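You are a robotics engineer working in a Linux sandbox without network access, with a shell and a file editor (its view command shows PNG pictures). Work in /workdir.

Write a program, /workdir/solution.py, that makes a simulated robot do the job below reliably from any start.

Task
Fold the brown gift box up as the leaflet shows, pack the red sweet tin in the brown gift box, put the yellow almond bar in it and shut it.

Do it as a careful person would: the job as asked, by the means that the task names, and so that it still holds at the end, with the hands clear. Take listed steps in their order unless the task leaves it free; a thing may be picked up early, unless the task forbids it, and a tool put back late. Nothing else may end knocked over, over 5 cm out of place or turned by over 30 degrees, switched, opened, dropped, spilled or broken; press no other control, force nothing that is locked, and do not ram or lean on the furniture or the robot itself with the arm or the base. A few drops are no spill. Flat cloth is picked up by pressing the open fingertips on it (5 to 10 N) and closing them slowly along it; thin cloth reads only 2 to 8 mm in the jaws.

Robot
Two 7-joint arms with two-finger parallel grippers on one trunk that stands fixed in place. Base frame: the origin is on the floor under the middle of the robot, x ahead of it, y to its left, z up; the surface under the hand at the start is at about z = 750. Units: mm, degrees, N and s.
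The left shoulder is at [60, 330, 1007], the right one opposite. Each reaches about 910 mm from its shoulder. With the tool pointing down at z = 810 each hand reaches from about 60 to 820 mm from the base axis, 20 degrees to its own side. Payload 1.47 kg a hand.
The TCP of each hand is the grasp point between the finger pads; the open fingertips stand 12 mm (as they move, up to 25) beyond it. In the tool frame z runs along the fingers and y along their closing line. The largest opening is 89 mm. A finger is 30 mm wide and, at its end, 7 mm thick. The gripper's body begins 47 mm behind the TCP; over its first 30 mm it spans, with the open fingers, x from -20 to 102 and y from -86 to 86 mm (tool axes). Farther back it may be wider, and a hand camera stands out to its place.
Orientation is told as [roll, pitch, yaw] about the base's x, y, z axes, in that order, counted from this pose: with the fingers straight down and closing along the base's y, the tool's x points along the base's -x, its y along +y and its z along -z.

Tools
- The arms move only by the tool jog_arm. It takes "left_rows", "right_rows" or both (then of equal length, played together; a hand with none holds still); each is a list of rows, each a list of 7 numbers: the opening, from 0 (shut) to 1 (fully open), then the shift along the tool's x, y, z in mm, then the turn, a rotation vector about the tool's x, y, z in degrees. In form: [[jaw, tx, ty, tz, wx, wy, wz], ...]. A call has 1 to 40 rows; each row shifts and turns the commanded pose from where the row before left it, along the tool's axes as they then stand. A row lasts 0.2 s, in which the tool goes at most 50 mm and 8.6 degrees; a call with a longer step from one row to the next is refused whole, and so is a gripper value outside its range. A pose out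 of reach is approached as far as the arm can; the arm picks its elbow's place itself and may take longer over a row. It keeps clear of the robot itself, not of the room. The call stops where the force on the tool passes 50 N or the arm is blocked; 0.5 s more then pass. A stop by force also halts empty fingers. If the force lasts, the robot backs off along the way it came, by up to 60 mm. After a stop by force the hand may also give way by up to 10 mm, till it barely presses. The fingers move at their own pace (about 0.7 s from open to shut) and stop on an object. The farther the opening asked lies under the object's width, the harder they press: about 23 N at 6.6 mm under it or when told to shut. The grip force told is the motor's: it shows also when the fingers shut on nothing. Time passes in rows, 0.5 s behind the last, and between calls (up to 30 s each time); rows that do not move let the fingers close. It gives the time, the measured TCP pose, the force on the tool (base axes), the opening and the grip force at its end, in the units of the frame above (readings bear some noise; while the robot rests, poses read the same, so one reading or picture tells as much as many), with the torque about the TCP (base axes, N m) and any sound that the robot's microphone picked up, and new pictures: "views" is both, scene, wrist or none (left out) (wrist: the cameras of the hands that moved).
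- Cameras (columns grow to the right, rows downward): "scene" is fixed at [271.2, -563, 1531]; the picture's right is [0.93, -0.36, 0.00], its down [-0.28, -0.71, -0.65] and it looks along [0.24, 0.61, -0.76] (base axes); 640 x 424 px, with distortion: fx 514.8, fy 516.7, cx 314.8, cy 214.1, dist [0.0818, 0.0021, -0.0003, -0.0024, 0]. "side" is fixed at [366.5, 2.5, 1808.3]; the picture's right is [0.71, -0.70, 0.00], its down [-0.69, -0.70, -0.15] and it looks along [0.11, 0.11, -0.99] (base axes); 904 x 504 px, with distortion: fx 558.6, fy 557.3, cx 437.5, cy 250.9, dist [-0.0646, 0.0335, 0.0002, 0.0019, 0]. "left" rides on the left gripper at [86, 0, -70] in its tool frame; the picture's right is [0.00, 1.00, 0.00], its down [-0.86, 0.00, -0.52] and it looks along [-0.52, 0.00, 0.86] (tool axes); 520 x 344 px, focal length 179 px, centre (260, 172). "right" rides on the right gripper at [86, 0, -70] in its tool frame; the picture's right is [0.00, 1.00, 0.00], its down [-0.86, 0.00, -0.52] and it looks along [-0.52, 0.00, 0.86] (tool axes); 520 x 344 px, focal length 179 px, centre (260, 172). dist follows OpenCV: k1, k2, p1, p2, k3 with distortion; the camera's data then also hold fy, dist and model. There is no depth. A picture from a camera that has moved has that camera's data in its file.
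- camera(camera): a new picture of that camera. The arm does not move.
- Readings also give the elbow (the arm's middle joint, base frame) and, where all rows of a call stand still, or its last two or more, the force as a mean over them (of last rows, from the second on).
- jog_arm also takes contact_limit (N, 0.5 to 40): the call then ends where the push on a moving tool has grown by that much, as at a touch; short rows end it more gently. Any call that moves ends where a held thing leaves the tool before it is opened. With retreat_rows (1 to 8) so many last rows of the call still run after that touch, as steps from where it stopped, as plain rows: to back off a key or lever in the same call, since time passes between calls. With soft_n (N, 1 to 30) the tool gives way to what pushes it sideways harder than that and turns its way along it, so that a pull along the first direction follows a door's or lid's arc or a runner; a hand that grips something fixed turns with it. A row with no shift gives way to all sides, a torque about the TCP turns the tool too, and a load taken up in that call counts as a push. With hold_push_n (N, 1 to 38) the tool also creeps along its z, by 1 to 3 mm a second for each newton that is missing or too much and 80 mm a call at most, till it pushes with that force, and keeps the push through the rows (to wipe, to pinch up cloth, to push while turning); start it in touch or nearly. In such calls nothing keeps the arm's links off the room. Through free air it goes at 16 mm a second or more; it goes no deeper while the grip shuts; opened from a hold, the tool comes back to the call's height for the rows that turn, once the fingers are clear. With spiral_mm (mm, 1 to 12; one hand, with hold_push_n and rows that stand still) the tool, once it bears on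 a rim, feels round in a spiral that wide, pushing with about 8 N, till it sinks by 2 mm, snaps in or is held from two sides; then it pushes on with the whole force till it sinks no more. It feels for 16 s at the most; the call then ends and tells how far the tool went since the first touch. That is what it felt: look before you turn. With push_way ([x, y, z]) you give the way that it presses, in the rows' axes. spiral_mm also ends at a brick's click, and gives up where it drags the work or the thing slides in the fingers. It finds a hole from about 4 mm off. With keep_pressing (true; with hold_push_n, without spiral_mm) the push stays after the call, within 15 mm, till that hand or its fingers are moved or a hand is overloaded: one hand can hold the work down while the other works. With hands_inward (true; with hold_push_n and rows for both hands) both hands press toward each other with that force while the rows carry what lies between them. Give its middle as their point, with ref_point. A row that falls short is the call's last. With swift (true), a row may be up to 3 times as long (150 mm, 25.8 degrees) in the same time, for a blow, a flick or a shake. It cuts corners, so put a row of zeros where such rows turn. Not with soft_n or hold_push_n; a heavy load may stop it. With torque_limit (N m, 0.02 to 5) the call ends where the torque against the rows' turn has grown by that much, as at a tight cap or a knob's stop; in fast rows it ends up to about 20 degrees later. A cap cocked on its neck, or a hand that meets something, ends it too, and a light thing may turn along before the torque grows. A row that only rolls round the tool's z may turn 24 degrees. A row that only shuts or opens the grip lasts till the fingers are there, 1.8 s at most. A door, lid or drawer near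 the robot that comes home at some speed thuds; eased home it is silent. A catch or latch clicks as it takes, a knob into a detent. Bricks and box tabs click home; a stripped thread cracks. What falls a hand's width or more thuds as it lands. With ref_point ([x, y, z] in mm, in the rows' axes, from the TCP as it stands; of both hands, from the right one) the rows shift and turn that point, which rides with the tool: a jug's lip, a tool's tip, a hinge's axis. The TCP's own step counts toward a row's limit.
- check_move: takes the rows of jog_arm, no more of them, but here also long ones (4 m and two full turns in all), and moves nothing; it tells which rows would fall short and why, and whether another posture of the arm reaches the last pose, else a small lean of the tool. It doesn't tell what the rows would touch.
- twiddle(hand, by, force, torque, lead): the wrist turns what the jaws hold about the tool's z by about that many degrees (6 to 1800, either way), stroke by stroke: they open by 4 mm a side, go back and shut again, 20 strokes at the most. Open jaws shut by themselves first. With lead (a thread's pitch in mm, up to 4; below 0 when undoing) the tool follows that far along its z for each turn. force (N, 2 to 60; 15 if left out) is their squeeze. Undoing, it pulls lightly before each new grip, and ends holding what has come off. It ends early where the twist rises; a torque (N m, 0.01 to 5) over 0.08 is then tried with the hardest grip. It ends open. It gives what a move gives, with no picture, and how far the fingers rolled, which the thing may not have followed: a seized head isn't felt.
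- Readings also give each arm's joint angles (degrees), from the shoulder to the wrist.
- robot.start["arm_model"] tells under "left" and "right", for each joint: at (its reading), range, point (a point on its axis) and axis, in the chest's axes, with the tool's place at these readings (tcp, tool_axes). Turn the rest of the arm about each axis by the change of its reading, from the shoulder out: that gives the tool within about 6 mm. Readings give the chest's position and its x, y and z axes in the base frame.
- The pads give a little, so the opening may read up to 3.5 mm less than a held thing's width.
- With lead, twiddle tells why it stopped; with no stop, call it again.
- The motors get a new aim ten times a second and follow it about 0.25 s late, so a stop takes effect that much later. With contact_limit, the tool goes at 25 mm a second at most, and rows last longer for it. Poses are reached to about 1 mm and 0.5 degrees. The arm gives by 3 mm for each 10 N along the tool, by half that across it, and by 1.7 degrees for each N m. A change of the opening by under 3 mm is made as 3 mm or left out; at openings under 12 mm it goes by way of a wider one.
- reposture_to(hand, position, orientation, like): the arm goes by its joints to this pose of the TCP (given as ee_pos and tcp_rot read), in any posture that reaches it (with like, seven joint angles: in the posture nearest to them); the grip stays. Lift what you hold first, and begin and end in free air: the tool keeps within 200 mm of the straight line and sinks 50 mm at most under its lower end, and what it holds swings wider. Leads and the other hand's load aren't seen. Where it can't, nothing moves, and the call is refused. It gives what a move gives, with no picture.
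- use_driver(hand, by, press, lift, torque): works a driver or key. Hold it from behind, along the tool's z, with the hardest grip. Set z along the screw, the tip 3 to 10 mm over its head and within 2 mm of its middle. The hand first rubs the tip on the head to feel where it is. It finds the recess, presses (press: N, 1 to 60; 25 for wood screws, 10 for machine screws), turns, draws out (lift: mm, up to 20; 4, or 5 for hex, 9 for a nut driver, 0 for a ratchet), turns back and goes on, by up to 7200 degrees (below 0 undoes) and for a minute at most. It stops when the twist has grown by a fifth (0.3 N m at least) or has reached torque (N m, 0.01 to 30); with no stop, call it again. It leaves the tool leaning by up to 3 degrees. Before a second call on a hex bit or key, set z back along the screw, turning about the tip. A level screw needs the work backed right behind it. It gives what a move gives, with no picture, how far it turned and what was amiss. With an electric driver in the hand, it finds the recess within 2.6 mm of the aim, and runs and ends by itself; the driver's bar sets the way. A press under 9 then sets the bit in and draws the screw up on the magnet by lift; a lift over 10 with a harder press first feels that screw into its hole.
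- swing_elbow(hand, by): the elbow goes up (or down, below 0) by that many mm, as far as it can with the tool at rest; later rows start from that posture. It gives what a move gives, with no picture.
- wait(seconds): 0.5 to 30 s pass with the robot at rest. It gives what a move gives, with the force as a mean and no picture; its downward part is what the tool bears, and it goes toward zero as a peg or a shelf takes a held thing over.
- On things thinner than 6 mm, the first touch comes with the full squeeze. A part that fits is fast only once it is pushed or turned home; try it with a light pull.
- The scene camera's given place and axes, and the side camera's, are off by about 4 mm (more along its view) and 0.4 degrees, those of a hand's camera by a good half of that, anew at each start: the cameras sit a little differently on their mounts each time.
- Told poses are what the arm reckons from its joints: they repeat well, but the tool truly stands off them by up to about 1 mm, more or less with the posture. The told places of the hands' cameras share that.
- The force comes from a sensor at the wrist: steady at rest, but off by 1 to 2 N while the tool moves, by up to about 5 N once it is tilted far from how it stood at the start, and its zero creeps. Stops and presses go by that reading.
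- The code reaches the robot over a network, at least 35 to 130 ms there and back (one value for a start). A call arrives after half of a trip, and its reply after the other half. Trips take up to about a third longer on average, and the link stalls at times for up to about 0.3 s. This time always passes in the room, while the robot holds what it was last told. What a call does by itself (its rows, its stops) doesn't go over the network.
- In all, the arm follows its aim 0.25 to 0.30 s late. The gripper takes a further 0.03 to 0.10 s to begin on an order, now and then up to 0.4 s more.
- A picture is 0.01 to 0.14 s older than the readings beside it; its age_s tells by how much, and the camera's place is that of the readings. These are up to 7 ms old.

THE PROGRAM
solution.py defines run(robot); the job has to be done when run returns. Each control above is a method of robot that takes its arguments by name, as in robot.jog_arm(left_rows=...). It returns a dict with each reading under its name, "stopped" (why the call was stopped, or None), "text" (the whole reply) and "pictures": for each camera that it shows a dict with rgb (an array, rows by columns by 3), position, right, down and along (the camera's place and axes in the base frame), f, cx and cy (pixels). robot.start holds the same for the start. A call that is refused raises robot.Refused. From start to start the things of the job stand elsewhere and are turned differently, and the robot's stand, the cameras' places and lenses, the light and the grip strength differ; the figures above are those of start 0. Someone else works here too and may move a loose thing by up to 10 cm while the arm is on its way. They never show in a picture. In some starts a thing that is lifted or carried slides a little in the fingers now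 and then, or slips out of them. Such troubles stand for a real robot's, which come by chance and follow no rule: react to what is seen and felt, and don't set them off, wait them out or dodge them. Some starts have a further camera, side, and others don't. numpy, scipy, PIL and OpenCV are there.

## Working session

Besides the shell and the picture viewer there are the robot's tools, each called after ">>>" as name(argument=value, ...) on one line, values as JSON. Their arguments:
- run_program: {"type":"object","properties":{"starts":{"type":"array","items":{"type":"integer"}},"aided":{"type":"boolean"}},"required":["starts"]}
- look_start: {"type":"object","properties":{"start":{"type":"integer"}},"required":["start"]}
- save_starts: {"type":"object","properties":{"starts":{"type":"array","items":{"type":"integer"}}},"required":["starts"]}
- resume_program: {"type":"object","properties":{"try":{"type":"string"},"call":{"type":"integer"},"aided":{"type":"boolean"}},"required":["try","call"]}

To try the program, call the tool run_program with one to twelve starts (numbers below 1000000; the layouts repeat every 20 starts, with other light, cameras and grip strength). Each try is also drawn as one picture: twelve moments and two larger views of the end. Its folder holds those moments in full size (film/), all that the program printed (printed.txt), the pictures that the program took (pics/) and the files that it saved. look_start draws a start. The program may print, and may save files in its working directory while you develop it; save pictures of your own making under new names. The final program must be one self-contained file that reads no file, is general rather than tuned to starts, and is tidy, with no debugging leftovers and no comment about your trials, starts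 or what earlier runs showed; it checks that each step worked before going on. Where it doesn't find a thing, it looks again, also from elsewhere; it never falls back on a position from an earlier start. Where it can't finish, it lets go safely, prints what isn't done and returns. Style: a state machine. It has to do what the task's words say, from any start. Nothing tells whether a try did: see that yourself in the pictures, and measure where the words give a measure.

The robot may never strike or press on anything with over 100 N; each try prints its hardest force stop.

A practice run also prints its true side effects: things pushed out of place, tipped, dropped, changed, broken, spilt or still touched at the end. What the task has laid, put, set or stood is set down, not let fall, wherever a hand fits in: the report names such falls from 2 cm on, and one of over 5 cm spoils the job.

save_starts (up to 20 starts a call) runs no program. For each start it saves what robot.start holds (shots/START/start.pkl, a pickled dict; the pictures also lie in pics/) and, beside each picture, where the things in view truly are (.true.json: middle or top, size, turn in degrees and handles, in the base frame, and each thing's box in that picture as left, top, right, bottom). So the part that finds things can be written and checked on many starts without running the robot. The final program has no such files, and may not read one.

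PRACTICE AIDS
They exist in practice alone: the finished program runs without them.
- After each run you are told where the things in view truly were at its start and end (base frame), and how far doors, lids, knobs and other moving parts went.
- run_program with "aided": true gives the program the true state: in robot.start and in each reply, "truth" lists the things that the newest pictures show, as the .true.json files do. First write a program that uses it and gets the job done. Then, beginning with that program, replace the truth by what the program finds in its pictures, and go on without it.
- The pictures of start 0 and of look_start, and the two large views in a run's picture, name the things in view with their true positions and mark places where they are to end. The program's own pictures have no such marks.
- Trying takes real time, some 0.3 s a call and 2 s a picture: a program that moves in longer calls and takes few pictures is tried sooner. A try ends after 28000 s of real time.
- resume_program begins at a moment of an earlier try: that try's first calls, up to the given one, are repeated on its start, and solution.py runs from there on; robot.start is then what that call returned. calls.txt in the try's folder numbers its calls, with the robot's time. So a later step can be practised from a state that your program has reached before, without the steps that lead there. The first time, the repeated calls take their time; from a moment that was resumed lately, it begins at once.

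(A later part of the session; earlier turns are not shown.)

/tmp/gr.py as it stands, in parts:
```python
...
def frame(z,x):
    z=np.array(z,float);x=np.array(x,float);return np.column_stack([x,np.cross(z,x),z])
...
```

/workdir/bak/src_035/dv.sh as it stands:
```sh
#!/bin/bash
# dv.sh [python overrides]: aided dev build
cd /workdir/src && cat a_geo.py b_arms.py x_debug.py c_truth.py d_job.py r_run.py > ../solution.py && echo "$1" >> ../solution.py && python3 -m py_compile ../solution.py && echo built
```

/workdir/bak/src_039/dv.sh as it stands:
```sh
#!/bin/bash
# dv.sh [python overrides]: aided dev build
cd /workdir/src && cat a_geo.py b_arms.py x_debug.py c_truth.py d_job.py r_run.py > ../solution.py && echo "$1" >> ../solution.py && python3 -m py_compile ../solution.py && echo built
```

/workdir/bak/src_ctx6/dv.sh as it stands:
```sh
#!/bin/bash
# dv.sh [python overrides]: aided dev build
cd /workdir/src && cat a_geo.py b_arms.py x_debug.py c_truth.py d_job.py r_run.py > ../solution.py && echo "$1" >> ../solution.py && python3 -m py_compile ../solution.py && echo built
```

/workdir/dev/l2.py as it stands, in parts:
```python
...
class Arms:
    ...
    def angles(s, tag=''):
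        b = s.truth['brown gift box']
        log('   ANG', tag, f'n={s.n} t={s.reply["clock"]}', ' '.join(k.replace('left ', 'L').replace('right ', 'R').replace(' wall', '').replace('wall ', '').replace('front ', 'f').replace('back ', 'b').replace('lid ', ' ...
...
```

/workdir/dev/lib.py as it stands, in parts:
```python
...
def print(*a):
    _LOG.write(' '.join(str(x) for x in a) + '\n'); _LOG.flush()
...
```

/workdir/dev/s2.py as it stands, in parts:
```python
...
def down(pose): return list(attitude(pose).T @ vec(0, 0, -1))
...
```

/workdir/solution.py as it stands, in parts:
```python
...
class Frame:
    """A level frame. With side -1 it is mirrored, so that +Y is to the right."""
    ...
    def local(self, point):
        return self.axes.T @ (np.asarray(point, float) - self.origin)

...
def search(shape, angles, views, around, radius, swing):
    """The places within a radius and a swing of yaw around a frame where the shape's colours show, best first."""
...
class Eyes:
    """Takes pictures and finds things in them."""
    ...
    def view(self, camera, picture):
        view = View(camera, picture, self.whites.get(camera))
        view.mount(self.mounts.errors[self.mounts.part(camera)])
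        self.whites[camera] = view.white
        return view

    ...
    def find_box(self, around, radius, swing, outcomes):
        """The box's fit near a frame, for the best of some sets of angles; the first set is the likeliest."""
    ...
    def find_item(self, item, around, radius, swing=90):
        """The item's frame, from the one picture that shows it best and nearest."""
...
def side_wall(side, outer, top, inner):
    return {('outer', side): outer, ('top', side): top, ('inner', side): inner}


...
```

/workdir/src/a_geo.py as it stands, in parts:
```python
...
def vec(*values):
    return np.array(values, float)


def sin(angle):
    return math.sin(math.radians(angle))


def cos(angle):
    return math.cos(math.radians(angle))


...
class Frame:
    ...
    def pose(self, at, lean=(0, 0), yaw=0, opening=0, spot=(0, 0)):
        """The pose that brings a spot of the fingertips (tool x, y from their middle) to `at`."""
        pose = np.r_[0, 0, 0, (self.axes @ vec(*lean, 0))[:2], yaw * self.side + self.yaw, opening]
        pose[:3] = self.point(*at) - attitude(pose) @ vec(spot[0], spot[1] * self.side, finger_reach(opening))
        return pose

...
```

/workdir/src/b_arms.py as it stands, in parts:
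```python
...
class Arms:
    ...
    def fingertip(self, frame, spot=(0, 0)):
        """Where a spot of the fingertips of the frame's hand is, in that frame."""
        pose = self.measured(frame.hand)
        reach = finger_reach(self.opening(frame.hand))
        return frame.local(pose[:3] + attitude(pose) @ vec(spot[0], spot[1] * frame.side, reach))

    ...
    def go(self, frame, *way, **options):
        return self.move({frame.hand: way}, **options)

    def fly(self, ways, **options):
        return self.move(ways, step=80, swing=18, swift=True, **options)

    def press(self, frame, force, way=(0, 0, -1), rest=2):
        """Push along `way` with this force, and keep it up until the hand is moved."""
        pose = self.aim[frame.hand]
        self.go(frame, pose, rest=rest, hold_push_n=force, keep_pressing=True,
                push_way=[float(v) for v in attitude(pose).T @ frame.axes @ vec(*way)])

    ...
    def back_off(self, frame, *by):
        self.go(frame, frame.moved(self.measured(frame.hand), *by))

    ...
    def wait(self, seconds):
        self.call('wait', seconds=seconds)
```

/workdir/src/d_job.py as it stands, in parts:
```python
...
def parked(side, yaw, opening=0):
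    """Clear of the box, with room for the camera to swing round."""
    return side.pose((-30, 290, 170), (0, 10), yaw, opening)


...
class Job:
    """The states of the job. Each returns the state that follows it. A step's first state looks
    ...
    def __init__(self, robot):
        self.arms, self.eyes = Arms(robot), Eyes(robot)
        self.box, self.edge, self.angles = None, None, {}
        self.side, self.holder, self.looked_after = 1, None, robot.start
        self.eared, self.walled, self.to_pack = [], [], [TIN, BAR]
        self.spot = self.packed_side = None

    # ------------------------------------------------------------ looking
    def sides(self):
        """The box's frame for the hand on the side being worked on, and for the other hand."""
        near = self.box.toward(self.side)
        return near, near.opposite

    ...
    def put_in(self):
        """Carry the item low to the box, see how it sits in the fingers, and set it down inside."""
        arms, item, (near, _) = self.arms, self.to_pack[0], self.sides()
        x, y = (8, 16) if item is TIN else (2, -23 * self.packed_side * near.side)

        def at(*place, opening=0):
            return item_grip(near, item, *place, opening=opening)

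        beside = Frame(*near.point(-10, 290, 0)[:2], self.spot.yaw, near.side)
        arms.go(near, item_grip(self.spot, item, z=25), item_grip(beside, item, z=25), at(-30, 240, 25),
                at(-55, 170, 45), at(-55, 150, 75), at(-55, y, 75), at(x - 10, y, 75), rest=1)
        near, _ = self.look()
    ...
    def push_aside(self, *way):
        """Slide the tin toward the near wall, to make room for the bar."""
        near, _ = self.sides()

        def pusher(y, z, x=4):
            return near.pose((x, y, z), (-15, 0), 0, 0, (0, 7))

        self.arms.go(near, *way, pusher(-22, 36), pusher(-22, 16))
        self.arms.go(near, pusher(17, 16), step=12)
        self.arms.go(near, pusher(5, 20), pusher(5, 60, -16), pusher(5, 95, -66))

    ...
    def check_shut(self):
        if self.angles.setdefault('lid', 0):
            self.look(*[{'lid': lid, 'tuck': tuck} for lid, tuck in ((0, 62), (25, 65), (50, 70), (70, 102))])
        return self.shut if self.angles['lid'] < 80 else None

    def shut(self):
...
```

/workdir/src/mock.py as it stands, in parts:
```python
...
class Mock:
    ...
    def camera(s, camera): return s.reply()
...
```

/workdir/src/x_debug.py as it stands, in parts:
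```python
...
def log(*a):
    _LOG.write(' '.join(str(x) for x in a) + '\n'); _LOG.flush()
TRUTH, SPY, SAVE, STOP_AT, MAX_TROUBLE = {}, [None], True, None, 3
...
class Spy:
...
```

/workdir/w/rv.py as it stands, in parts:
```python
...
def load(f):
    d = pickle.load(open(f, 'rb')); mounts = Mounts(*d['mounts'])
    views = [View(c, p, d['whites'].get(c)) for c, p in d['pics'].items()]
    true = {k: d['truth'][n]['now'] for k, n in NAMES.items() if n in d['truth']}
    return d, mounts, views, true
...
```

View /workdir/w/m.png

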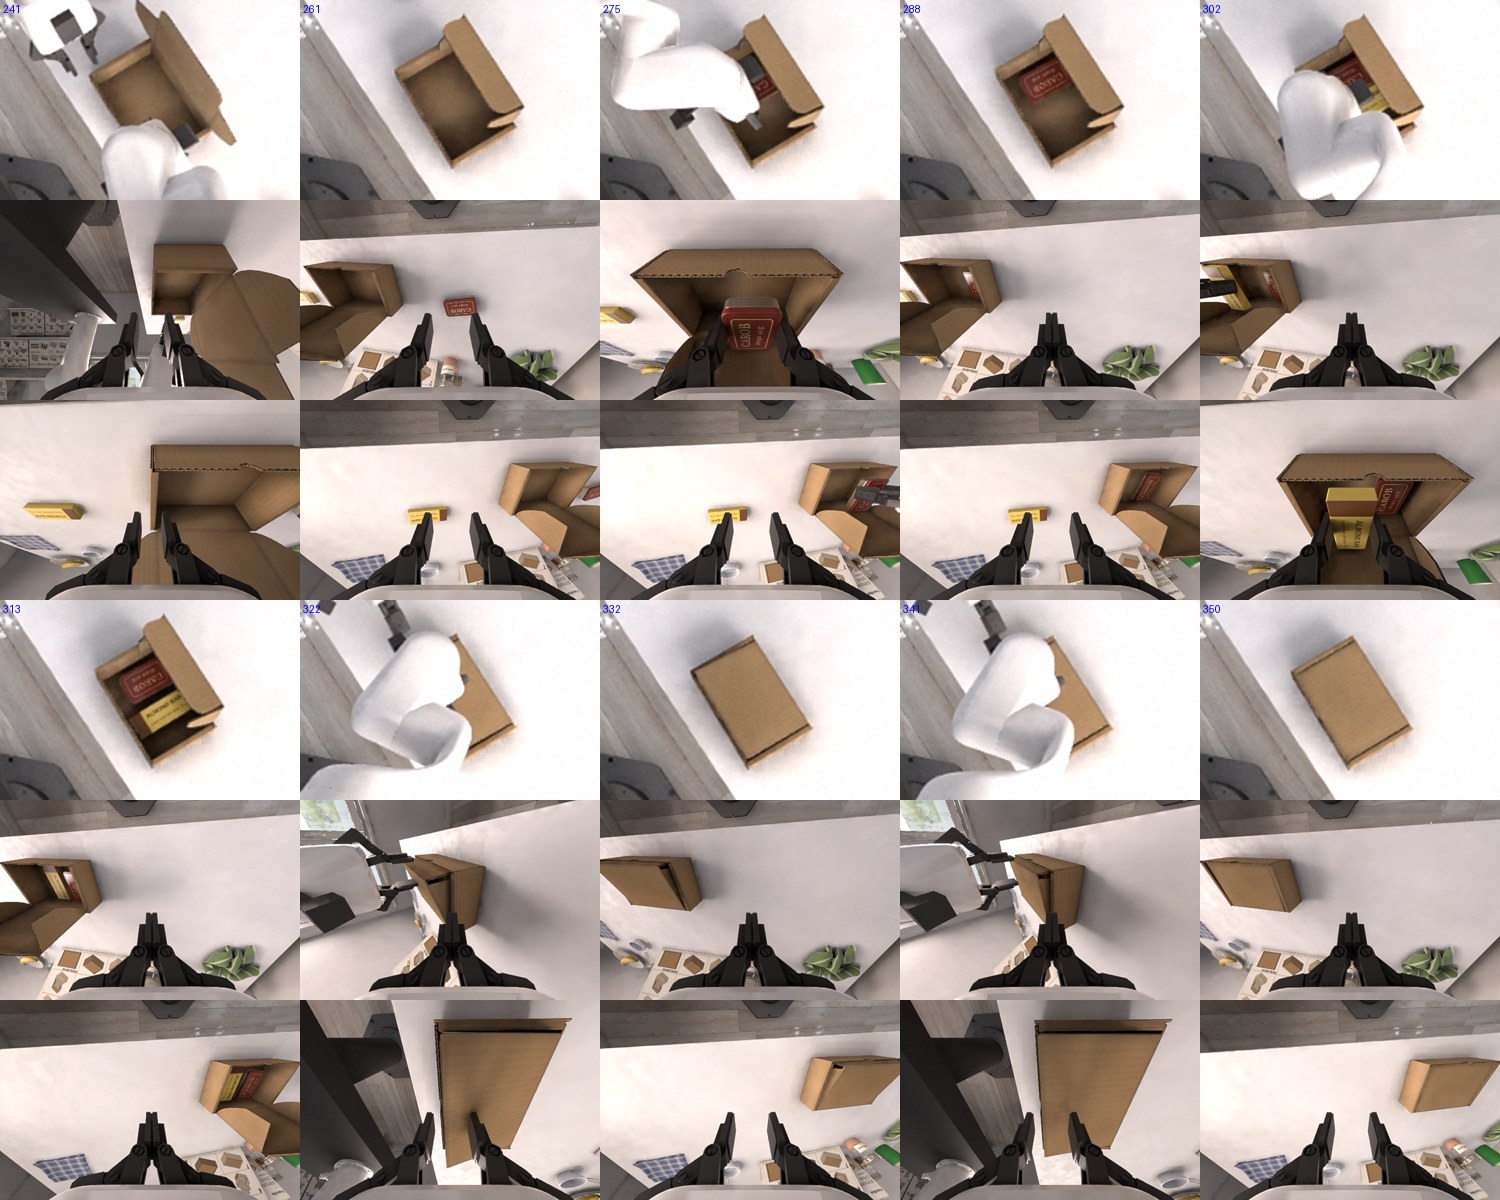

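```bash
cd /workdir; cat > dev/lidfit.py <<'E'
import sys, glob, json, numpy as np
sys.path.insert(0,'/workdir')
from PIL import Image
import solution as S
def pic(p):
    c=json.load(open(p[:-3]+'json')); c={k:(np.array(v) if isinstance(v,list) else v) for k,v in c.items()}
    c['rgb']=np.asarray(Image.open(p).convert('RGB')); return c
def looks(d):
    out=[]
    for p in sorted(glob.glob(d+'/pics/*_scene.png')):
        n=int(p.split('/')[-1][:3]); g={}
        for q in glob.glob(d+'/pics/*.png'):
            m=int(q.split('/')[-1][:3]); cam=q.split('_')[-1][:-4]
            if (m==n if n==0 else n<=m<=n+3) and cam not in g: g[cam]=q
        out.append((n,g))
    return out
if __name__=='__main__':
    d=sys.argv[1]; L=looks(d); x,y,yaw=map(float,sys.argv[2:5])
    class R: start={'pictures':{c:pic(p) for c,p in L[0][1].items()}}
    E=S.Eyes(R); E.find_box(S.Frame(550,0,0),250,60,[{}])
    base={'front':90,'back':88,'tuck':90,'lid':90}
    for s in (1,-1): base.update({**S.side_wall(s,90,90,90),('front ear',s):90,('back ear',s):90,('wing',s):100})
    for k in map(int,sys.argv[5:]):
        n,g=L[k]; E.views=[E.view(c,pic(p)) for c,p in g.items()]
        f=E.find_box(S.Frame(x,y,yaw),120,12,[base]+[{**base,'lid':l,'tuck':t} for l,t in ((0,62),(25,65),(50,70),(70,102))])
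        print(n,f.frame.origin.round(1),{a:round(f.angles[a],1) for a in ('lid','tuck','back','front')},f.matched,f.missed)
E
python3 dev/lidfit.py runs/043_start1042 467 -25 -3 -3 -1
for a in "1000 460 61 2" "1021 478 32 -1" "1063 498 -102 0" "1084 476 -103 0" "1105 449 145 3" "1126 460 16 -1" "1147 475 -36 -2" "1168 499 111 1" "1189 474 22 1" "1210 473 65 0" "1231 445 54 2"; do set -- $a; python3 dev/lidfit.py runs/043_start$1 $2 $3 $4 -1; done
echo; for s in 1042 1000 1189; do grep -v camera runs/043_start$s/calls.txt | awk '{printf "%s:%d%s ", $1,$2,($4=="jog_arm"?"":$4)}'; echo; echo; done
```

```text
329 [469.  -24.4 750. ] {'lid': np.float64(78.7), 'tuck': np.float64(92.5), 'back': np.float64(91.4), 'front': np.float64(89.1)} 1140 584
347 [469.1 -25.  750. ] {'lid': np.float64(84.5), 'tuck': np.float64(90.1), 'back': np.float64(91.7), 'front': np.float64(88.8)} 1271 585
283 [462.4  59.2 750. ] {'lid': np.float64(83.8), 'tuck': np.float64(89.9), 'back': np.float64(92.1), 'front': np.float64(88.8)} 1422 268
281 [477.5  30.9 750. ] {'lid': np.float64(84.8), 'tuck': np.float64(90.3), 'back': np.float64(91.4), 'front': np.float64(90.1)} 1270 496
287 [ 497.2 -102.2  750. ] {'lid': np.float64(85.0), 'tuck': np.float64(89.9), 'back': np.float64(91.5), 'front': np.float64(89.1)} 1360 422
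299 [ 474.3 -104.1  750. ] {'lid': np.float64(85.3), 'tuck': np.float64(89.8), 'back': np.float64(90.8), 'front': np.float64(90.2)} 1566 218
289 [448.9 143.5 750. ] {'lid': np.float64(84.1), 'tuck': np.float64(90.8), 'back': np.float64(92.3), 'front': np.float64(89.8)} 1555 219
280 [460.8  14.3 750. ] {'lid': np.float64(84.1), 'tuck': np.float64(90.2), 'back': np.float64(92.2), 'front': np.float64(90.0)} 1267 440
295 [476.6 -35.3 750. ] {'lid': np.float64(85.3), 'tuck': np.float64(89.8), 'back': np.float64(91.3), 'front': np.float64(89.5)} 1498 449
284 [499.4 110.7 750. ] {'lid': np.float64(83.9), 'tuck': np.float64(89.8), 'back': np.float64(91.9), 'front': np.float64(90.0)} 1260 567
301 [475.   22.1 750. ] {'lid': np.float64(84.3), 'tuck': np.float64(90.0), 'back': np.float64(91.8), 'front': np.float64(90.2)} 1279 468
293 [473.9  65.1 750. ] {'lid': np.float64(84.6), 'tuck': np.float64(90.4), 'back': np.float64(91.7), 'front': np.float64(88.8)} 1239 501
282 [444.7  53.2 750. ] {'lid': np.float64(83.7), 'tuck': np.float64(89.9), 'back': np.float64(91.3), 'front': np.float64(90.1)} 1425 422

1:7 6:10 7:11 8:12 9:15 10:16 15:21 16:22 17:24 22:27 23:30 24:31 25:33 26:35 27:36 28:37 33:43 34:44 35:46 36:47 37:48 38:50 39:50 40:53 41:54 42:55 43:58 44:59 45:62 46:63 47:64 52:70 53:71 54:73 55:74 56:76 57:77 58:79 59:80wait 60:82 61:84 62:85 67:94 72:97 73:99 74:100 79:102 80:106 81:108 82:110 83:117 84:119 89:124 94:126 95:130 96:131 97:134 98:140 99:142 104:148 109:150 110:153 111:155 112:158 113:164 114:166 119:172 124:174 125:177 126:179 127:182 128:188 129:190 134:197 135:198 136:203 141:206 142:208 147:210 148:214 149:215 150:217 151:223 152:225 157:230 158:232 159:233 160:234 161:235 166:241 167:242 172:250 173:252 174:253 175:255 176:257 177:257 178:259 179:261 180:261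 181:263 182:268 187:271 188:273 189:274 190:275 191:276 192:278 197:283 198:284 203:292 204:293 205:295 206:297 207:298 208:299 209:301 210:301 211:303 216:313 217:317 218:320 219:321 220:324 221:328 222:330 223:331 224:333 225:337 226:339 227:342wait 228:345 229:348 234:358 235:359 237:361 239:362 240:363 241:365 242:372 248:374 249:378 250:379 251:381 252:382 253:384 254:385 255:386 260:395 261:396 263:397 265:398 266:400 267:402 268:408 274:411 275:414 276:416 277:417 278:419 279:420 284:426 285:427 286:428 287:433 288:435 293:438 294:440 295:441 296:441 297:444 298:448wait 303:453 304:454 305:455 306:457 307:458 312:461 313:463 314:464 315:466 316:470wait 

1:7 6:9 7:10 8:11 9:14 10:15 15:20 16:20 17:22 22:25 23:28 24:30 25:31 26:33 27:34 28:34 33:41 34:42 35:43 36:44 37:45 38:46 39:48 40:50 41:51 42:52 43:56 44:57 45:60 46:61 47:62 52:67 53:69 54:70 55:72 56:73 57:74 58:76 59:77wait 60:79 61:81 62:82 67:90 72:93 73:95 74:97 79:99 80:103 81:104 82:107 83:113 84:115 89:122 90:123 91:128 96:131 97:133 102:135 103:138 104:140 105:142 106:149 107:151 112:156 113:157 114:158 115:160 116:161 121:166 122:167 127:175 128:176 129:178 130:180 131:181 132:182 133:184 134:185 135:186 136:188 137:193 142:195 143:197 144:198 145:199 146:201 147:203 152:208 153:209 158:217 159:219 160:220 161:222 162:224 163:224 164:226 165:227 166:228 167:230 172:240 173:243 174:246 175:248 176:251 177:255 178:258 179:259 180:261 181:264 182:266 183:270wait 184:271 185:274 190:284 191:285 193:286 195:287 196:289 197:291 198:297 204:299 205:303 206:304 207:305 208:307 209:308 210:310 211:311 216:319 217:320 219:321 221:322 222:324 223:326 224:332 230:334 231:338 232:339 233:341 234:343 235:344 240:350 241:351 242:352 243:357 244:358 249:361 250:363 251:364 252:367 253:370wait 

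1:6 6:9 7:10 8:11 9:14 10:15 15:20 16:20 17:22 22:25 23:28 24:30 25:31 26:32 27:33 28:34 33:40 34:41 35:42 36:43 37:44 38:45 39:47 40:49 41:50 42:51 43:54 44:55 45:58 46:59 47:60 52:65 53:67 54:68 55:69 56:71 57:72 58:74 59:75wait 60:77 61:80 62:81 67:90 72:93 73:94 74:96 79:97 80:101 81:103 82:105 83:111 84:113 89:119 90:121 91:126 96:129 97:131 102:132 103:137 104:138 105:141 106:147 107:150 112:155 113:157 114:158 115:160 116:161 121:166 122:167 127:175 128:177 129:179 130:180 131:181 132:182 133:183 134:185 135:187 136:192 141:194 142:196 143:197 144:199 145:200 146:202 151:207 152:207 157:216 158:217 159:219 160:220 161:221 162:223 163:224 164:225 165:227 170:237 171:240 172:243 173:245 174:247 175:251 176:253 177:254 178:256 179:259 180:261 181:264wait 182:266 183:269 188:278 189:280 191:281 193:282 194:284 195:286 196:292 202:294 203:298 204:299 205:300 206:302 207:303 208:305 209:306 214:314 215:315 217:316 219:317 220:319 221:321 222:322 223:324 224:326 225:328 226:329 227:333reposture_to 228:334 229:335 234:342 235:344 237:345 239:346 240:347 241:349 242:355 248:357 249:361 250:362 251:363 252:365 253:366 258:372 259:373 260:374 261:379 262:380 267:383 268:384 269:385 270:388 271:391wait 
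```

View /workdir/runs/043_start1189/film.png

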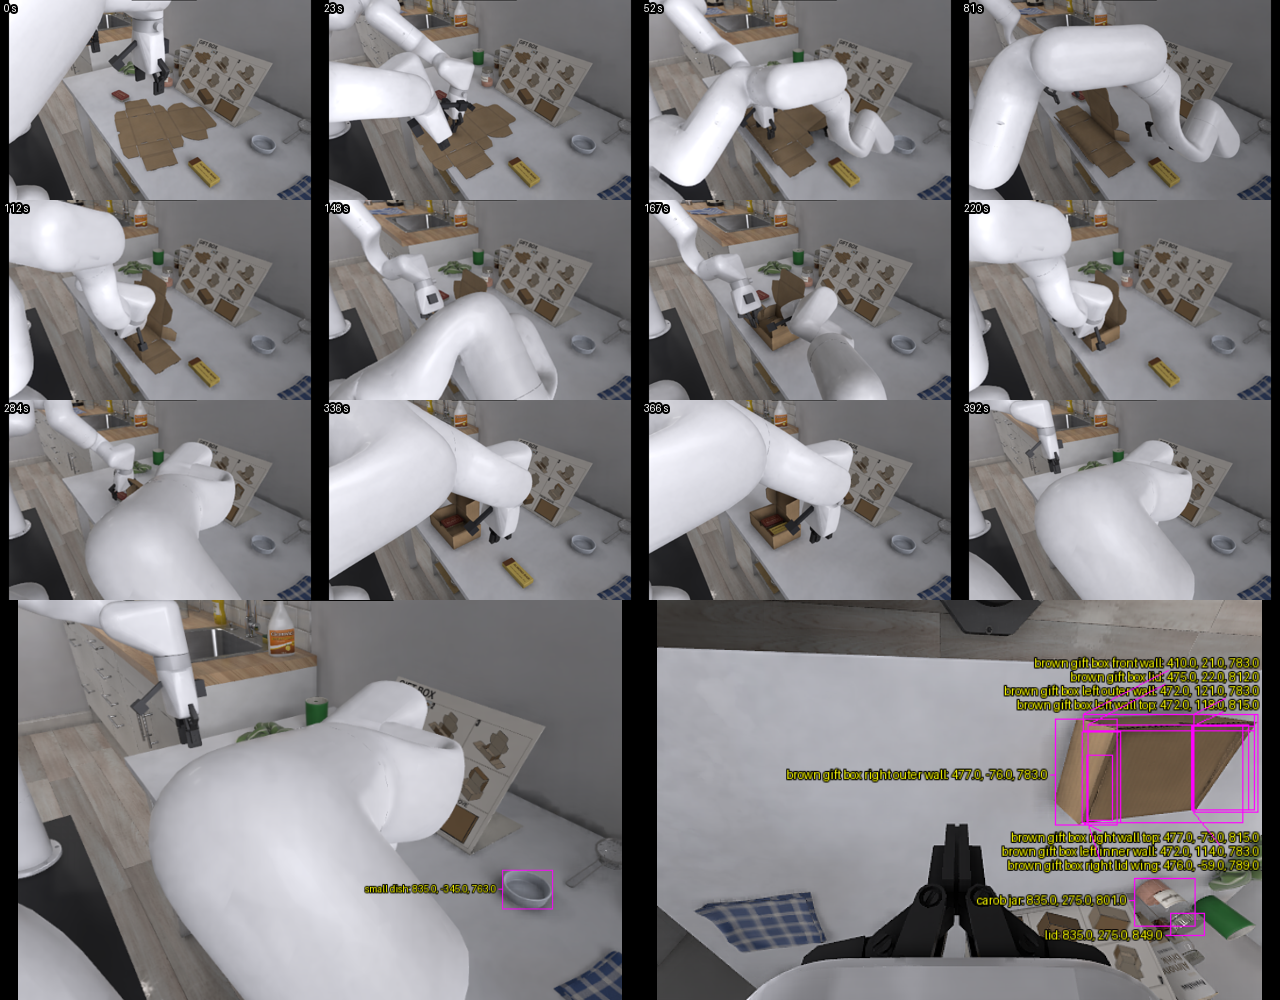

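```bash
cd /workdir; cat src/x_debug.py; cat src/dv.sh
```

```text
# ================================================================ DEV ONLY
import pickle, inspect, traceback, time
np.set_printoptions(precision=1, suppress=True, linewidth=200)
_LOG, _J = open('log.txt', 'w'), open('joints.txt', 'w')
def log(*a):
    _LOG.write(' '.join(str(x) for x in a) + '\n'); _LOG.flush()
TRUTH, SPY, SAVE, STOP_AT, MAX_TROUBLE = {}, [None], True, None, 3
short = lambda k: k.replace('left ', 'L').replace('right ', 'R').replace(' wall', '').replace('wall ', '').replace('front ', 'f').replace('back ', 'b').replace('lid ', '').replace(' flap', '')
class Spy:
    def __init__(s, robot):
        s.r = robot; s.start = robot.start; s.Refused = robot.Refused; s.n = 0; s.t = 0; s.ang = {}; s.pos = {}; s.note(robot.start)
    def note(s, rep):
        for t in (rep.get('truth') or []) if not isinstance(rep.get('truth'), dict) else rep['truth'].get('things', []):
            if t['name'] != 'lid': TRUTH[t['name'].replace('brown gift box ', '')] = dict(t, n=s.n)
        s.t = rep.get('clock', s.t); out = []
        for k, t in sorted(TRUTH.items()):
            if 'now' in t:
                if abs(t['now'] - s.ang.get(k, 0)) > 2.5: s.ang[k] = t['now']; out.append(f"{short(k)}={t['now']:.0f}")
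            elif 'centre' in t:
                p = np.r_[t['centre'], t.get('yaw', 0), t.get('tilt', 0)]
                if k in s.pos and np.abs(p - s.pos[k]).max() > 4: out.append(f'{k[-3:]}{p.astype(int)}'.replace('  ', ' '))
                if k not in s.pos or np.abs(p - s.pos[k]).max() > 4: s.pos[k] = p
        return ' '.join(out)
    def __getattr__(s, name):
        def f(**kw):
            rep = getattr(s.r, name)(**kw); s.n += 1; change = s.note(rep); text = rep.get('text', '')
            where = [f'{x.function}:{x.lineno}' for x in inspect.stack(0) if type(x.frame.f_locals.get('self')).__name__ == 'Job' and not x.function.startswith(('<', 'w_'))]
            if 'left_joint angles' in rep: _J.write(f"{s.n} {name} t={s.t} L {np.round(rep['left_joint angles']).astype(int)} {np.round(rep['left_ee_pos'])} R {np.round(rep['right_joint angles']).astype(int)} {np.round(rep['right_ee_pos'])}\n"); _J.flush()
            odd = [l[:120] for l in text.split('\n') if 'out of reach' in l or 'heard' in l]
            hands = ' '.join(f"{h[0]}:F{np.round(rep[h + '_force']).astype(int)}w{rep[h + '_gripper_width']:.1f}" for h in SIDE if h + '_rows' in kw)
            if name != 'camera' or change: log(f'  [{s.n}] t={s.t} {where[:1] and where[0]} {re.sub(" +", " ", hands)} {change}', ('STOP ' + rep['stopped'][:90]) if rep.get('stopped') else '', odd or '')
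            return rep
        return f
Fit.expected = property(lambda f: f.matched + f.missed)
_find_box, _find_item, _run = Eyes.find_box, Eyes.find_item, run
def w_find_box(self, around, radius, swing, outcomes):
    fit = _find_box(self, around, radius, swing, outcomes); b = TRUTH.get('brown gift box')
    if SAVE and getattr(self, 'saved', None) is not self.views:
        self.saved = self.views
        pickle.dump(dict(pics={v.camera: v.picture for v in self.views}, truth=dict(TRUTH), outcomes=[dict(o) for o in outcomes], around=(*around.origin[:2], around.yaw), mounts=(self.mounts.errors, self.mounts.doubt), whites=self.whites), open(f'look{SPY[0].n:03d}.pkl', 'wb'))
    if not fit: log('   BOX not found'); return fit
    p = np.r_[fit.frame.origin[:2], fit.frame.yaw]; keys = {k for o in outcomes[1:] for k in o if o[k] != outcomes[0].get(k)}
    log('   BOX', p, 'err', p - np.r_[b['centre'][:2], b['yaw'] + 90] if b else '', f'{fit.matched}/{fit.expected}', ' '.join(f'{k}={fit.angles[k]:.0f}' for k in keys))
    return fit
def w_find_item(self, item, around, radius, swing=90):
    f = _find_item(self, item, around, radius, swing); t = TRUTH.get('red sweet tin' if item is TIN else 'yellow almond bar')
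    if SAVE: pickle.dump(dict(pics={v.camera: v.picture for v in self.views}, truth=dict(TRUTH), around=(*around.origin, around.yaw), mounts=(self.mounts.errors, self.mounts.doubt), whites=self.whites), open(f'item{SPY[0].n:03d}.pkl', 'wb'))
    log('   ITEM', item.name, f and np.r_[f.origin, f.yaw], 'err', np.r_[f.origin[:2] - t['centre'][:2], (f.yaw - t['yaw'] + 90) % 180 - 90] if f and t else '')
    return f
Eyes.find_box, Eyes.find_item = w_find_box, w_find_item
class Quit(Exception): pass
def _wrap(name):
    inner = getattr(Job, name)
    def w_state(self):
        log('--', name, self.side)
        if name == STOP_AT: raise Quit
        if SAVE: pickle.dump(dict({k: ((*v.origin, v.yaw, v.side) if isinstance(v, Frame) else v) for k, v in vars(self).items() if k in ('box', 'edge', 'spot', 'angles', 'side', 'holder', 'eared', 'walled', 'packed_side')}, left=len(self.to_pack), aim=self.arms.aim, carrying=self.arms.carrying, mounts=(self.eyes.mounts.errors, self.eyes.mounts.doubt), whites=self.eyes.whites, state=name), open(f'state{SPY[0].n:03d}.pkl', 'wb'))
        try: return inner(self)
        except Trouble as e:
            log('TROUBLE', e); self.troubles = getattr(self, 'troubles', 0) + 1
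            if self.troubles > MAX_TROUBLE: raise Quit
            raise
    w_state.__name__ = name; setattr(Job, name, w_state); return w_state
STEPS = tuple((s[0], *[_wrap(f.__name__) for f in s[1:]]) for s in STEPS); _wrap('recover')
RESUME = None
_survey = Job.survey
def w_survey(self):
    if not RESUME: return _survey(self)
    d = pickle.loads(RESUME)
    for k in ('box', 'edge', 'spot'): setattr(self, k, d[k] and Frame(d[k][0], d[k][1], d[k][3], d[k][4], d[k][2]))
    for k in ('angles', 'side', 'holder', 'eared', 'walled', 'packed_side'): setattr(self, k, d[k])
    self.to_pack = self.to_pack[2 - d['left']:]; self.arms.aim = d['aim']; self.arms.carrying = d['carrying']
    self.arms.aim = {h: self.arms.measured(h) for h in SIDE}; self.arms.unsure = set(SIDE)
    self.eyes.mounts.errors, self.eyes.mounts.doubt = d['mounts']; self.eyes.whites = d['whites']; self.eyes.cameras = list(d['whites']); self.looked_after = None
    return getattr(self, globals().get('RESUME_STATE', d['state']))
w_survey.__name__ = 'survey'; Job.survey = w_survey; STEPS = ((STEPS[0][0], w_survey),) + STEPS[1:]
def run(robot):
    SPY[0] = Spy(robot)
    if 'pictures' not in robot.start or not robot.start['pictures']: robot.start['pictures'] = {}
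    try: _run(SPY[0])
    except Quit: log('QUIT')
    except Exception: log(traceback.format_exc()); raise
    log('END', SPY[0].t, ' '.join(f"{short(k)}={t['now']:.0f}" for k, t in sorted(TRUTH.items()) if 'now' in t))
#!/bin/bash
# dv.sh [python overrides] [state pkl]: dev build with logging.   fin.sh: final build
cd /workdir/src && cat a_geo.py b_arms.py c_vis.py c_eyes.py d_job.py z_run.py x_debug.py > ../solution.py && echo "$1" >> ../solution.py
if [ -n "$2" ]; then python3 -c "import sys; print('RESUME =', repr(open(sys.argv[1],'rb').read()))" "$2" >> ../solution.py; fi
python3 -m py_compile ../solution.py && echo built
```

```bash
cd /workdir; cat > w/exp_lid.py <<'E'
def run(robot):
    spy = SPY[0] = Spy(robot)
    spy.start = dict(robot.start, pictures={c: spy.camera(camera=c)['pictures'][c] for c in ('scene', 'right', 'left', 'side')})
    job = Job(spy); arms = job.arms; job.box, job.side = Frame(467, -25, -3), -1
    near, far = job.sides()
    def on_lid(lid, lean):
        crease = vec(64, 64.5) + 124.5 * vec(-sin(lid), cos(lid))
        rear = crease + 26 * vec(sin(lid), -cos(lid)) + 1.5 * vec(cos(lid), sin(lid))
        return near.pose((rear[0], 0, rear[1]), (lean, 0), 90, 40, (0, -20))
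    def tell(what, cam=False):
        r = arms.reading
        if cam: spy.camera(camera='left')
        log(what, 'tip', arms.fingertip(near, (0, -20)), 'F', r['right_force'], {k: TRUTH[k]['now'] for k in ('lid', 'tuck flap', 'back wall', 'front wall', 'left lid wing', 'right lid wing') if k in TRUTH}, TRUTH.get('brown gift box', {}).get('centre'), r['stopped'])
    tell('start')
    arms.go(near, on_lid(80, 10), on_lid(89, 10), step=12); tell('down')
    arms.press(near, 10, rest=4); tell('pressed')
    arms.back_off(near, 0, 0, 60); tell('off')
    arms.fly({near.hand: [parked(near, 90, 40), parked(near, 0, 40)], far.hand: [parked(far, 0)]}); tell('parked', 1)
    arms.wait(3); tell('3s', 1)
    arms.wait(10); tell('13s', 1)
E
src/dv.sh "$(cat w/exp_lid.py)"
```

```text
built
```

>>> resume_program(try="043_start1042", call=292, aided=true)

```text
start 1042: the program ran to its end; ended at 459 s after 14 calls; force stops 0; side effects: none; picture: runs/044_start1042/film.png
truly, at the start (base frame, mm): brown gift box middle [531.0, -23.0, 751.0], turned -89.0 degrees; red sweet tin middle [528.0, 260.0, 760.0], turned -79.0 degrees; brown gift box inside top [535.0, -23.0, 753.0], turned -89.0 degrees; yellow almond bar middle [536.0, -359.0, 759.0], turned -93.0 degrees; brown gift box right front ear middle [439.0, -148.0, 751.0], turned to -0.0 degrees (shut 90.0, open 0.0); brown gift box right inner wall middle [534.0, -222.0, 751.0], turned to 0.0 degrees (shut 90.0, open 0.0); brown gift box right wall top middle [533.0, -188.0, 751.0], turned to 0.0 degrees (shut 90.0, open 0.0); brown gift box right outer wall middle [533.0, -153.0, 751.0], turned to 0.0 degrees (shut 90.0, open 0.0); brown gift box front wall middle [436.0, -24.0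, 751.0], turned to 0.0 degrees (shut 90.0, open 0.0); brown gift box left front ear middle [436.0, 100.0, 751.0], turned to -0.0 degrees (shut 90.0, open 0.0); brown gift box right back ear middle [627.0, -145.0, 751.0], turned to 0.0 degrees (shut 90.0, open 0.0); brown gift box left wall top middle [529.0, 142.0, 751.0], turned to 0.0 degrees (shut 90.0, open 0.0); brown gift box left inner wall middle [529.0, 176.0, 751.0], turned to 0.0 degrees (shut 90.0, open 0.0); brown gift box left outer wall middle [530.0, 107.0, 751.0], turned to 0.0 degrees (shut 90.0, open 0.0); brown gift box back wall middle [627.0, -22.0, 751.0], turned to -0.0 degrees (shut 90.0, open 0.0); brown gift box right lid wing middle [723.0, -131.0, 751.0], turned to 0.0 degrees (shut 90.0, open 0.0)
truly, at the end (base frame, mm): brown gift box middle [460.0, -23.0, 751.0], turned -93.0 degrees; yellow almond bar middle [461.0, -46.0, 762.0], turned -2.0 degrees; brown gift box left wall top middle [464.0, 72.0, 814.0], turned to 90.7 degrees (shut 90.0, open 0.0); brown gift box right wall top middle [455.0, -118.0, 814.0], turned to 90.9 degrees (shut 90.0, open 0.0); brown gift box left outer wall middle [465.0, 75.0, 783.0], turned to 89.6 degrees (shut 90.0, open 0.0); brown gift box left lid wing middle [460.0, 59.0, 803.0], turned to 103.2 degrees (shut 90.0, open 0.0); brown gift box right outer wall middle [455.0, -121.0, 783.0], turned to 89.6 degrees (shut 90.0, open 0.0); brown gift box right lid wing middle [452.0, -106.0, 803.0], turned to 99.9 degrees (shut 90.0, open 0.0); brown gift box lid middle [461.0, -23.0, 825.0], turned to 78.7 degrees (shut 90.0, open 0.0); brown gift box tuck flap middle [399.0, -20.0, 808.0], turned to 98.9 degrees (shut 90.0, open 0.0); brown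 gift box front wall middle [396.0, -20.0, 783.0], turned to 89.7 degrees (shut 90.0, open 0.0); lid middle [835.0, 225.0, 849.0], turned -75.0 degrees; carob jar middle [835.0, 225.0, 801.0], turned -75.0 degrees; green napkin middle [785.0, 507.0, 768.0], its own corners [[673.0, 555.0, 754.0], [724.0, 482.0, 751.0], [826.0, 507.0, 751.0], [783.0, 621.0, 752.0]], 22% lying open
truly, parts that move: brown gift box right front ear turns from 90 (shut) to 0 (open) degrees: -0 at the start, -17.6 to 166 on the way, 89.6 at the end; brown gift box right inner wall turns from 90 (shut) to 0 (open) degrees: 0 at the start, 0 to 110 on the way, 88.5 at the end; brown gift box right wall top turns from 90 (shut) to 0 (open) degrees: 0 at the start, -0.3 to 99.1 on the way, 90.9 at the end; brown gift box right outer wall turns from 90 (shut) to 0 (open) degrees: 0 at the start, 0 to 90.4 on the way, 89.6 at the end; brown gift box front wall turns from 90 (shut) to 0 (open) degrees: 0 at the start, 0 to 143.1 on the way, 89.7 at the end; brown gift box left front ear turns from 90 (shut) to 0 (open) degrees: -0 at the start, -17.6 to 167.7 on the way, 89.6 at the end; brown gift box right back ear turns from 90 (shut) to 0 (open) degrees: 0 at the start, -78.1 to 157.8 on the way, 89.6 at the end; brown gift box left wall top turns from 90 (shut) to 0 (open) degrees: 0 at the start, 0 to 94.5 on the way, 90.7 at the end
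```

```bash
cd /workdir; cp bak/final_v1.py solution.py; cut -c1-330 runs/044_start1042/log.txt
```

```text
  [2] t=435.7 []  Rinner=88  
  [3] t=435.7 []  back=91 Router=90  
start tip [-21.6   0.9  96.1] F [-0.3, -0.4, 1.6] {'lid': 70.3, 'tuck flap': 102.7, 'back wall': 91.2, 'front wall': 89.7, 'left lid wing': 103.1, 'right lid wing': 99.9} [474.0, -26.0, 751.0] None
  [5] t=437.9 [] r:F[ 3 0 12]w43.2 box[460 -23 751 -93  0] lid=79 tuck=99 bar[461 -46 762 -2  0]  
down tip [-29.9  -1.8  75. ] F [3.4, 0.0, 12.0] {'lid': 78.8, 'tuck flap': 98.9, 'back wall': 91.2, 'front wall': 89.7, 'left lid wing': 103.3, 'right lid wing': 99.9} [460.0, -23.0, 751.0] None
  [6] t=439.6 [] r:F[ 3 0 10]w41.9   
pressed tip [-30.6  -2.   75. ] F [3.0, 0.4, 10.0] {'lid': 78.9, 'tuck flap': 98.8, 'back wall': 91.2, 'front wall': 89.7, 'left lid wing': 103.8, 'right lid wing': 99.9} [460.0, -23.0, 751.0] None
  [7] t=440.6 [] r:F[0 0 0]w38.4  STOP stopped in row 2 (right hand): the held thing left the tool; the commanded pose is now the 
  [8] t=441.5 [] r:F[0 0 0]w38.4   
off tip [-30.6  -1.1 134.7] F [-0.4, -0.2, -0.3] {'lid': 78.7, 'tuck flap': 98.9, 'back wall': 91.2, 'front wall': 89.7, 'left lid wing': 103.2, 'right lid wing': 99.9} [460.0, -23.0, 751.0] None
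  [9] t=443.9 [] l:F[-1 0 0]w0.0 r:F[0 0 0]w38.4   
parked tip [-30.  270.3 173.5] F [-0.5, 0.1, -0.2] {'lid': 78.7, 'tuck flap': 98.9, 'back wall': 91.2, 'front wall': 89.7, 'left lid wing': 103.2, 'right lid wing': 99.9} [460.0, -23.0, 751.0] None
  [11] t=447.7 []    
3s tip [-29.7 270.6 172.9] F [-0.3, 0.1, -0.1] {'lid': 78.7, 'tuck flap': 98.9, 'back wall': 91.2, 'front wall': 89.7, 'left lid wing': 103.2, 'right lid wing': 99.9} [460.0, -23.0, 751.0] None
  [13] t=458.5 []    
13s tip [-29.7 270.6 172.9] F [-0.3, 0.2, -0.2] {'lid': 78.7, 'tuck flap': 98.9, 'back wall': 91.2, 'front wall': 89.7, 'left lid wing': 103.2, 'right lid wing': 99.9} [460.0, -23.0, 751.0] None
```

```bash
cd /workdir
python3 - <<'E'
import glob,re,sys,numpy as np
sys.path.insert(0,'dev'); sys.path.insert(0,'.')
import solution as S
from lidfit import *
print('side cam missing in:',[d for d in sorted(glob.glob('runs/04[0-3]_start*')) if not glob.glob(d+'/pics/*side.png')])
for d in sorted(glob.glob('runs/04[12]_start*')):
    L=open(d+'/log.txt').read().split('\n')
    sh=[l for l in L if ' shut:' in l and 'STOP' not in l]
    if not sh: continue
    l=sh[-4]; n=int(re.search(r'\[(\d+)\]',l).group(1)); hand='L' if ' l:' in l else 'R'
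    j=[x for x in open(d+'/joints.txt') if x.startswith(f'{n} ')][0]
    pos=re.findall(r'\[([^\]]*)\]',j)[1 if hand=='L' else 3]
    tin=[x for x in L if 'push_aside' in x and 'tin[' in x]
    import pickle
    lk=pickle.load(open(sorted(glob.glob(d+'/look*.pkl'))[-3],'rb'))['truth']
    b=lk['brown gift box']; F=S.Frame(*b['centre'][:2],b['yaw']+90); out=''
    for k in ('red sweet tin','yellow almond bar'):
        t=lk[k]; out+=f" {k[-3:]} {F.local(t['centre']).round(0)} {(t['yaw']-F.yaw+90)%180-90:.0f}"
    print(d[-8:],l.split('shut:')[1][5:28],'ee z',pos.split()[-1],out, 'wings',lk['left lid wing']['now'],lk['right lid wing']['now'])
d='runs/043_start1042'; L=looks(d)
class R: start={'pictures':{c:pic(p) for c,p in L[0][1].items()}}
E=S.Eyes(R); E.find_box(S.Frame(550,0,0),250,60,[{}])
base={'front':90,'back':88,'tuck':62,'lid':0}
for s in (1,-1): base.update({**S.side_wall(s,90,90,90),('front ear',s):90,('back ear',s):90,('wing',s):100})
for k in (-7,-5):
  n,g=L[k]; E.views=[E.view(c,pic(p)) for c,p in g.items()]; f=E.find_box(S.Frame(474,-26,-3),120,12,[base]); V=E.views
  for v in V:
    E.views=[v]; t=E.find_item(S.TIN,f.frame,100)
    if t: print(n,v.camera,f.frame.local(t.origin).round(1),round((t.yaw-f.frame.yaw+90)%180-90,1))
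E
grep "jog_arm" runs/044_start1042/joints.txt | cut -c1-200 | head -3
```

```text
side cam missing in: []
start120 l:F[1 0 7]w40.0 lid=91  ee z 839.  tin [10. 44. 13.] -2 bar [  3. -24.  12.] 0 wings 100.2 103.2
start121 l:F[2 0 6]w40.0 lid=91  ee z 838.  tin [11. 42. 13.] -6 bar [  3. -25.  12.] 0 wings 99.9 103.2
start128 l:F[2 0 6]w40.8 lid=91  ee z 839.  tin [ 9. 43. 13.] -4 bar [  3. -24.  12.] -1 wings 100.0 103.3
start129 l:F[0 0 6]w39.9 lid=91  ee z 839.  tin [12. 41. 13.] -4 bar [  2. -25.  12.] 0 wings 99.9 103.2
start131 l:F[3 1 7]w40.5    ee z 840.  tin [12. 43. 13.] 0 bar [  4. -24.  12.] 0 wings 100.0 103.3
start133 l:F[2 1 7]w41.5 lid=91  ee z 838.  tin [ 9. 44. 13.] -3 bar [  3. -24.  12.] 0 wings 100.8 103.3
start134 l:F[2 1 6]w40.3 lid=91  ee z 838.  tin [10. 43. 13.] -6 bar [  3. -25.  12.] 0 wings 99.8 103.2
start135 r:F[ 2 -2 7]w38.9    ee z 839.  tin [11. 42. 13.] -5 bar [  0. -25.  12.] 0 wings 103.3 100.3
start137 l:F[1 1 6]w40.3 lid=91  ee z 839.  tin [ 7. 43. 13.] -2 bar [  3. -24.  12.] 0 wings 100.0 103.3
start138 l:F[1 1 6]w40.3 lid=91  ee z 839.  tin [11. 41. 13.] -7 bar [  3. -24.  12.] 0 wings 99.8 103.2
start122 r:F[1 0 6]w40.8 lid=91  ee z 839.  tin [10. 43. 13.] -2 bar [  3. -24.  12.] 0 wings 103.3 100.1
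start139 l:F[2 1 7]w40.8 lid=91  ee z 839.  tin [11. 43. 13.] -3 bar [  4. -24.  12.] 0 wings 99.8 103.2
start142 r:F[2 0 6]w40.3 lid=91  ee z 839.  tin [10. 43. 13.] -3 bar [  0. -23.  12.] 1 wings 103.2 99.9
start143 r:F[2 0 7]w40.5    ee z 839.  tin [10. 44. 13.] -2 bar [  3. -25.  12.] 1 wings 103.3 100.7
start144 r:F[ 1 -1 7]w40.0 lid=9 ee z 839.  tin [11. 43. 13.] -2 bar [  2. -24.  12.] 0 wings 103.2 99.8
start145 l:F[2 1 7]w40.7 lid=91  ee z 839.  tin [11. 41. 13.] -2 bar [  2. -26.  12.] 0 wings 99.9 103.2
start146 l:F[2 1 6]w40.3 lid=91  ee z 838.  tin [13. 39. 13.] -1 bar [  5. -23.  12.] 0 wings 99.9 103.2
start147 r:F[1 0 6]w40.0 lid=91  ee z 839.  tin [ 9. 43. 13.] -3 bar [  2. -25.  12.] 0 wings 103.3 99.8
start150 l:F[2 1 6]w40.8 lid=91  ee z 839.  tin [13. 42. 13.] -7 bar [  3. -25.  12.] 0 wings 99.8 103.3
start159 l:F[3 1 7]w40.0 lid=91  ee z 838.  tin [13. 45. 13.] -4 bar [  2. -22.  12.] 0 wings 100.0 103.2
285 right [12.5 51.6  0. ] 3.3
285 side [ 4.8 48.2  0. ] -1.0
310 side [ 6.1 46.7  0. ] -1.3
310 right [12.3 52.3  0. ] 0.7
5 jog_arm t=437.9 L [ 100  -80 -100  139  -36   36 -159] [460. 136. 859.] R [ 79  20 -44 117  23  58 -65] [421. -21. 852.]
6 jog_arm t=439.6 L [ 100  -80 -100  139  -36   36 -159] [460. 136. 859.] R [ 79  20 -44 117  23  58 -65] [421. -21. 852.]
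7 jog_arm t=440.6 L [ 100  -80 -100  139  -36   36 -159] [460. 136. 859.] R [ 80  13 -45 113  17  66 -60] [419. -22. 910.]
```

```bash
cd /workdir/src; python3 mock.py --help 2>/dev/null | head -3; ./dv.sh; python3 mock.py 12 3 > ../w/mock_before.txt 2>&1; python3 - <<'E'
p='/workdir/src/d_job.py'; t=open(p).read()
def rep(a,b):
    global t
    assert t.count(a)==1,a
    t=t.replace(a,b)
rep("(2, -23 * self.packed_side * near.side)","(2, -26 * self.packed_side * near.side)")
rep('''"""Slide the tin toward the near wall, to make room for the bar."""''','''"""Slide the tin aside to make room for the bar, but not to where the lid's wing comes down."""''')
rep("def pusher(y, z, x=4):","def pusher(y, z, x=10):")
rep("self.arms.go(near, pusher(17, 16), step=12)","self.arms.go(near, pusher(13, 16), step=12)")
rep("self.arms.go(near, pusher(5, 20), pusher(5, 60, -16), pusher(5, 95, -66))","self.arms.go(near, pusher(3, 20), pusher(3, 60, -16), pusher(3, 95, -66))")
rep("        self.spot = self.packed_side = None\n","        self.spot, self.packed_side, self.lid_went_home = None, None, False\n")
rep("        return self.shut if self.angles['lid'] < 80 else None\n","        return None if self.lid_went_home and self.angles['lid'] > 81.5 else self.shut\n")
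rep("""        arms.press(near, 10, rest=4)
        self.angles.update(lid=90, tuck=90)
""","""        arms.press(near, 10, rest=4)
        self.lid_went_home = arms.fingertip(near, (0, -20))[2] < 66.5
        self.angles.update(lid=90, tuck=90)
""")
open(p,'w').write(t)
E
./dv.sh; python3 mock.py 12 3 > ../w/mock_after.txt 2>&1; diff ../w/mock_before.txt ../w/mock_after.txt | cut -c1-220; echo ...; grep -n "put_in\|push_aside" ../w/mock_after.txt | cut -c1-220 | head -30; sed -n 1,116p mock.py | cut -c1-200 | grep -n "def \|print" 
```

```text
built
built
1c1
< The box is folded, packed and shut.
---
> Not done: shut the lid.
67,68c67,68
< 12 put_in:1160 (1) l.link~top+:-1@1 l.link~inner+:-1@1
< 12 put_in:1176 (4) l.body~wing-:1@3
---
> 12 put_in:1160 (1) l.link~inner+:-1@1 l.link~top+:-1@1
> 12 put_in:1176 (4) l.body~wing-:-3@3
72c72,73
< 12 put_in:1160 (1) r.link~inner-:-2@1 r.link~top-:-2@1 r.link~front ear-:3@1
---
> 12 put_in:1160 (1) r.link~top-:-4@1 r.link~inner-:-4@1 r.link~front ear-:-0@1 r.link~outer-:3@1
> 12 put_in:1164 (4) r.fing~inner-:2@1 r.fing~top-:3@1
79,80c80,81
< time 275 []
< 151 0bdfa2790c4761813de6079c4da71342
---
> time 363 []
> 199 ffa110cb3b43c6df2c03d1cad864ad6b
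...
65:12 put_in:1145 (28) l.fing~tin:-3@1
66:12 put_in:1156 (3) l.fing~floor:-1@3 l.fing~table:2@3
67:12 put_in:1160 (1) l.link~inner+:-1@1 l.link~top+:-1@1
68:12 put_in:1176 (4) l.body~wing-:-3@3
70:12 put_in:1145 (27) r.fing~bar:-0@1
71:12 put_in:1156 (3) r.fing~floor:3@3
72:12 put_in:1160 (1) r.link~top-:-4@1 r.link~inner-:-4@1 r.link~front ear-:-0@1 r.link~outer-:3@1
73:12 put_in:1164 (4) r.fing~inner-:2@1 r.fing~top-:3@1
10:def job_now(): return next(f.frame.f_locals['self'] for f in inspect.stack(0) if type(f.frame.f_locals.get('self')).__name__ == 'Job')
11:def find_box(self, around, radius, swing, outcomes):
14:def find_item(self, item, around, radius, swing=90):
22:def boxes(op):
32:def corners(lo, hi):
35:def sdf(P, lo, hi):
38:def samples(poly):
46:    def __init__(s, n, limit):
54:    def reply(s):
59:    def camera(s, camera): return s.reply()
60:    def wait(s, seconds): s.t += seconds; return s.reply()
61:    def world(s):
72:    def jog_arm(s, **kw):
80:        def see(key, d, i):
113:        if len(sys.argv) < 4 or re.search(sys.argv[3], l): print(n, l)
114:print('time', round(m.t), [l for l in open('/tmp/log.txt') if 'TROUBLE' in l])
115:import hashlib; print(len(HASH), hashlib.md5(''.join(HASH).encode()).hexdigest())
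```

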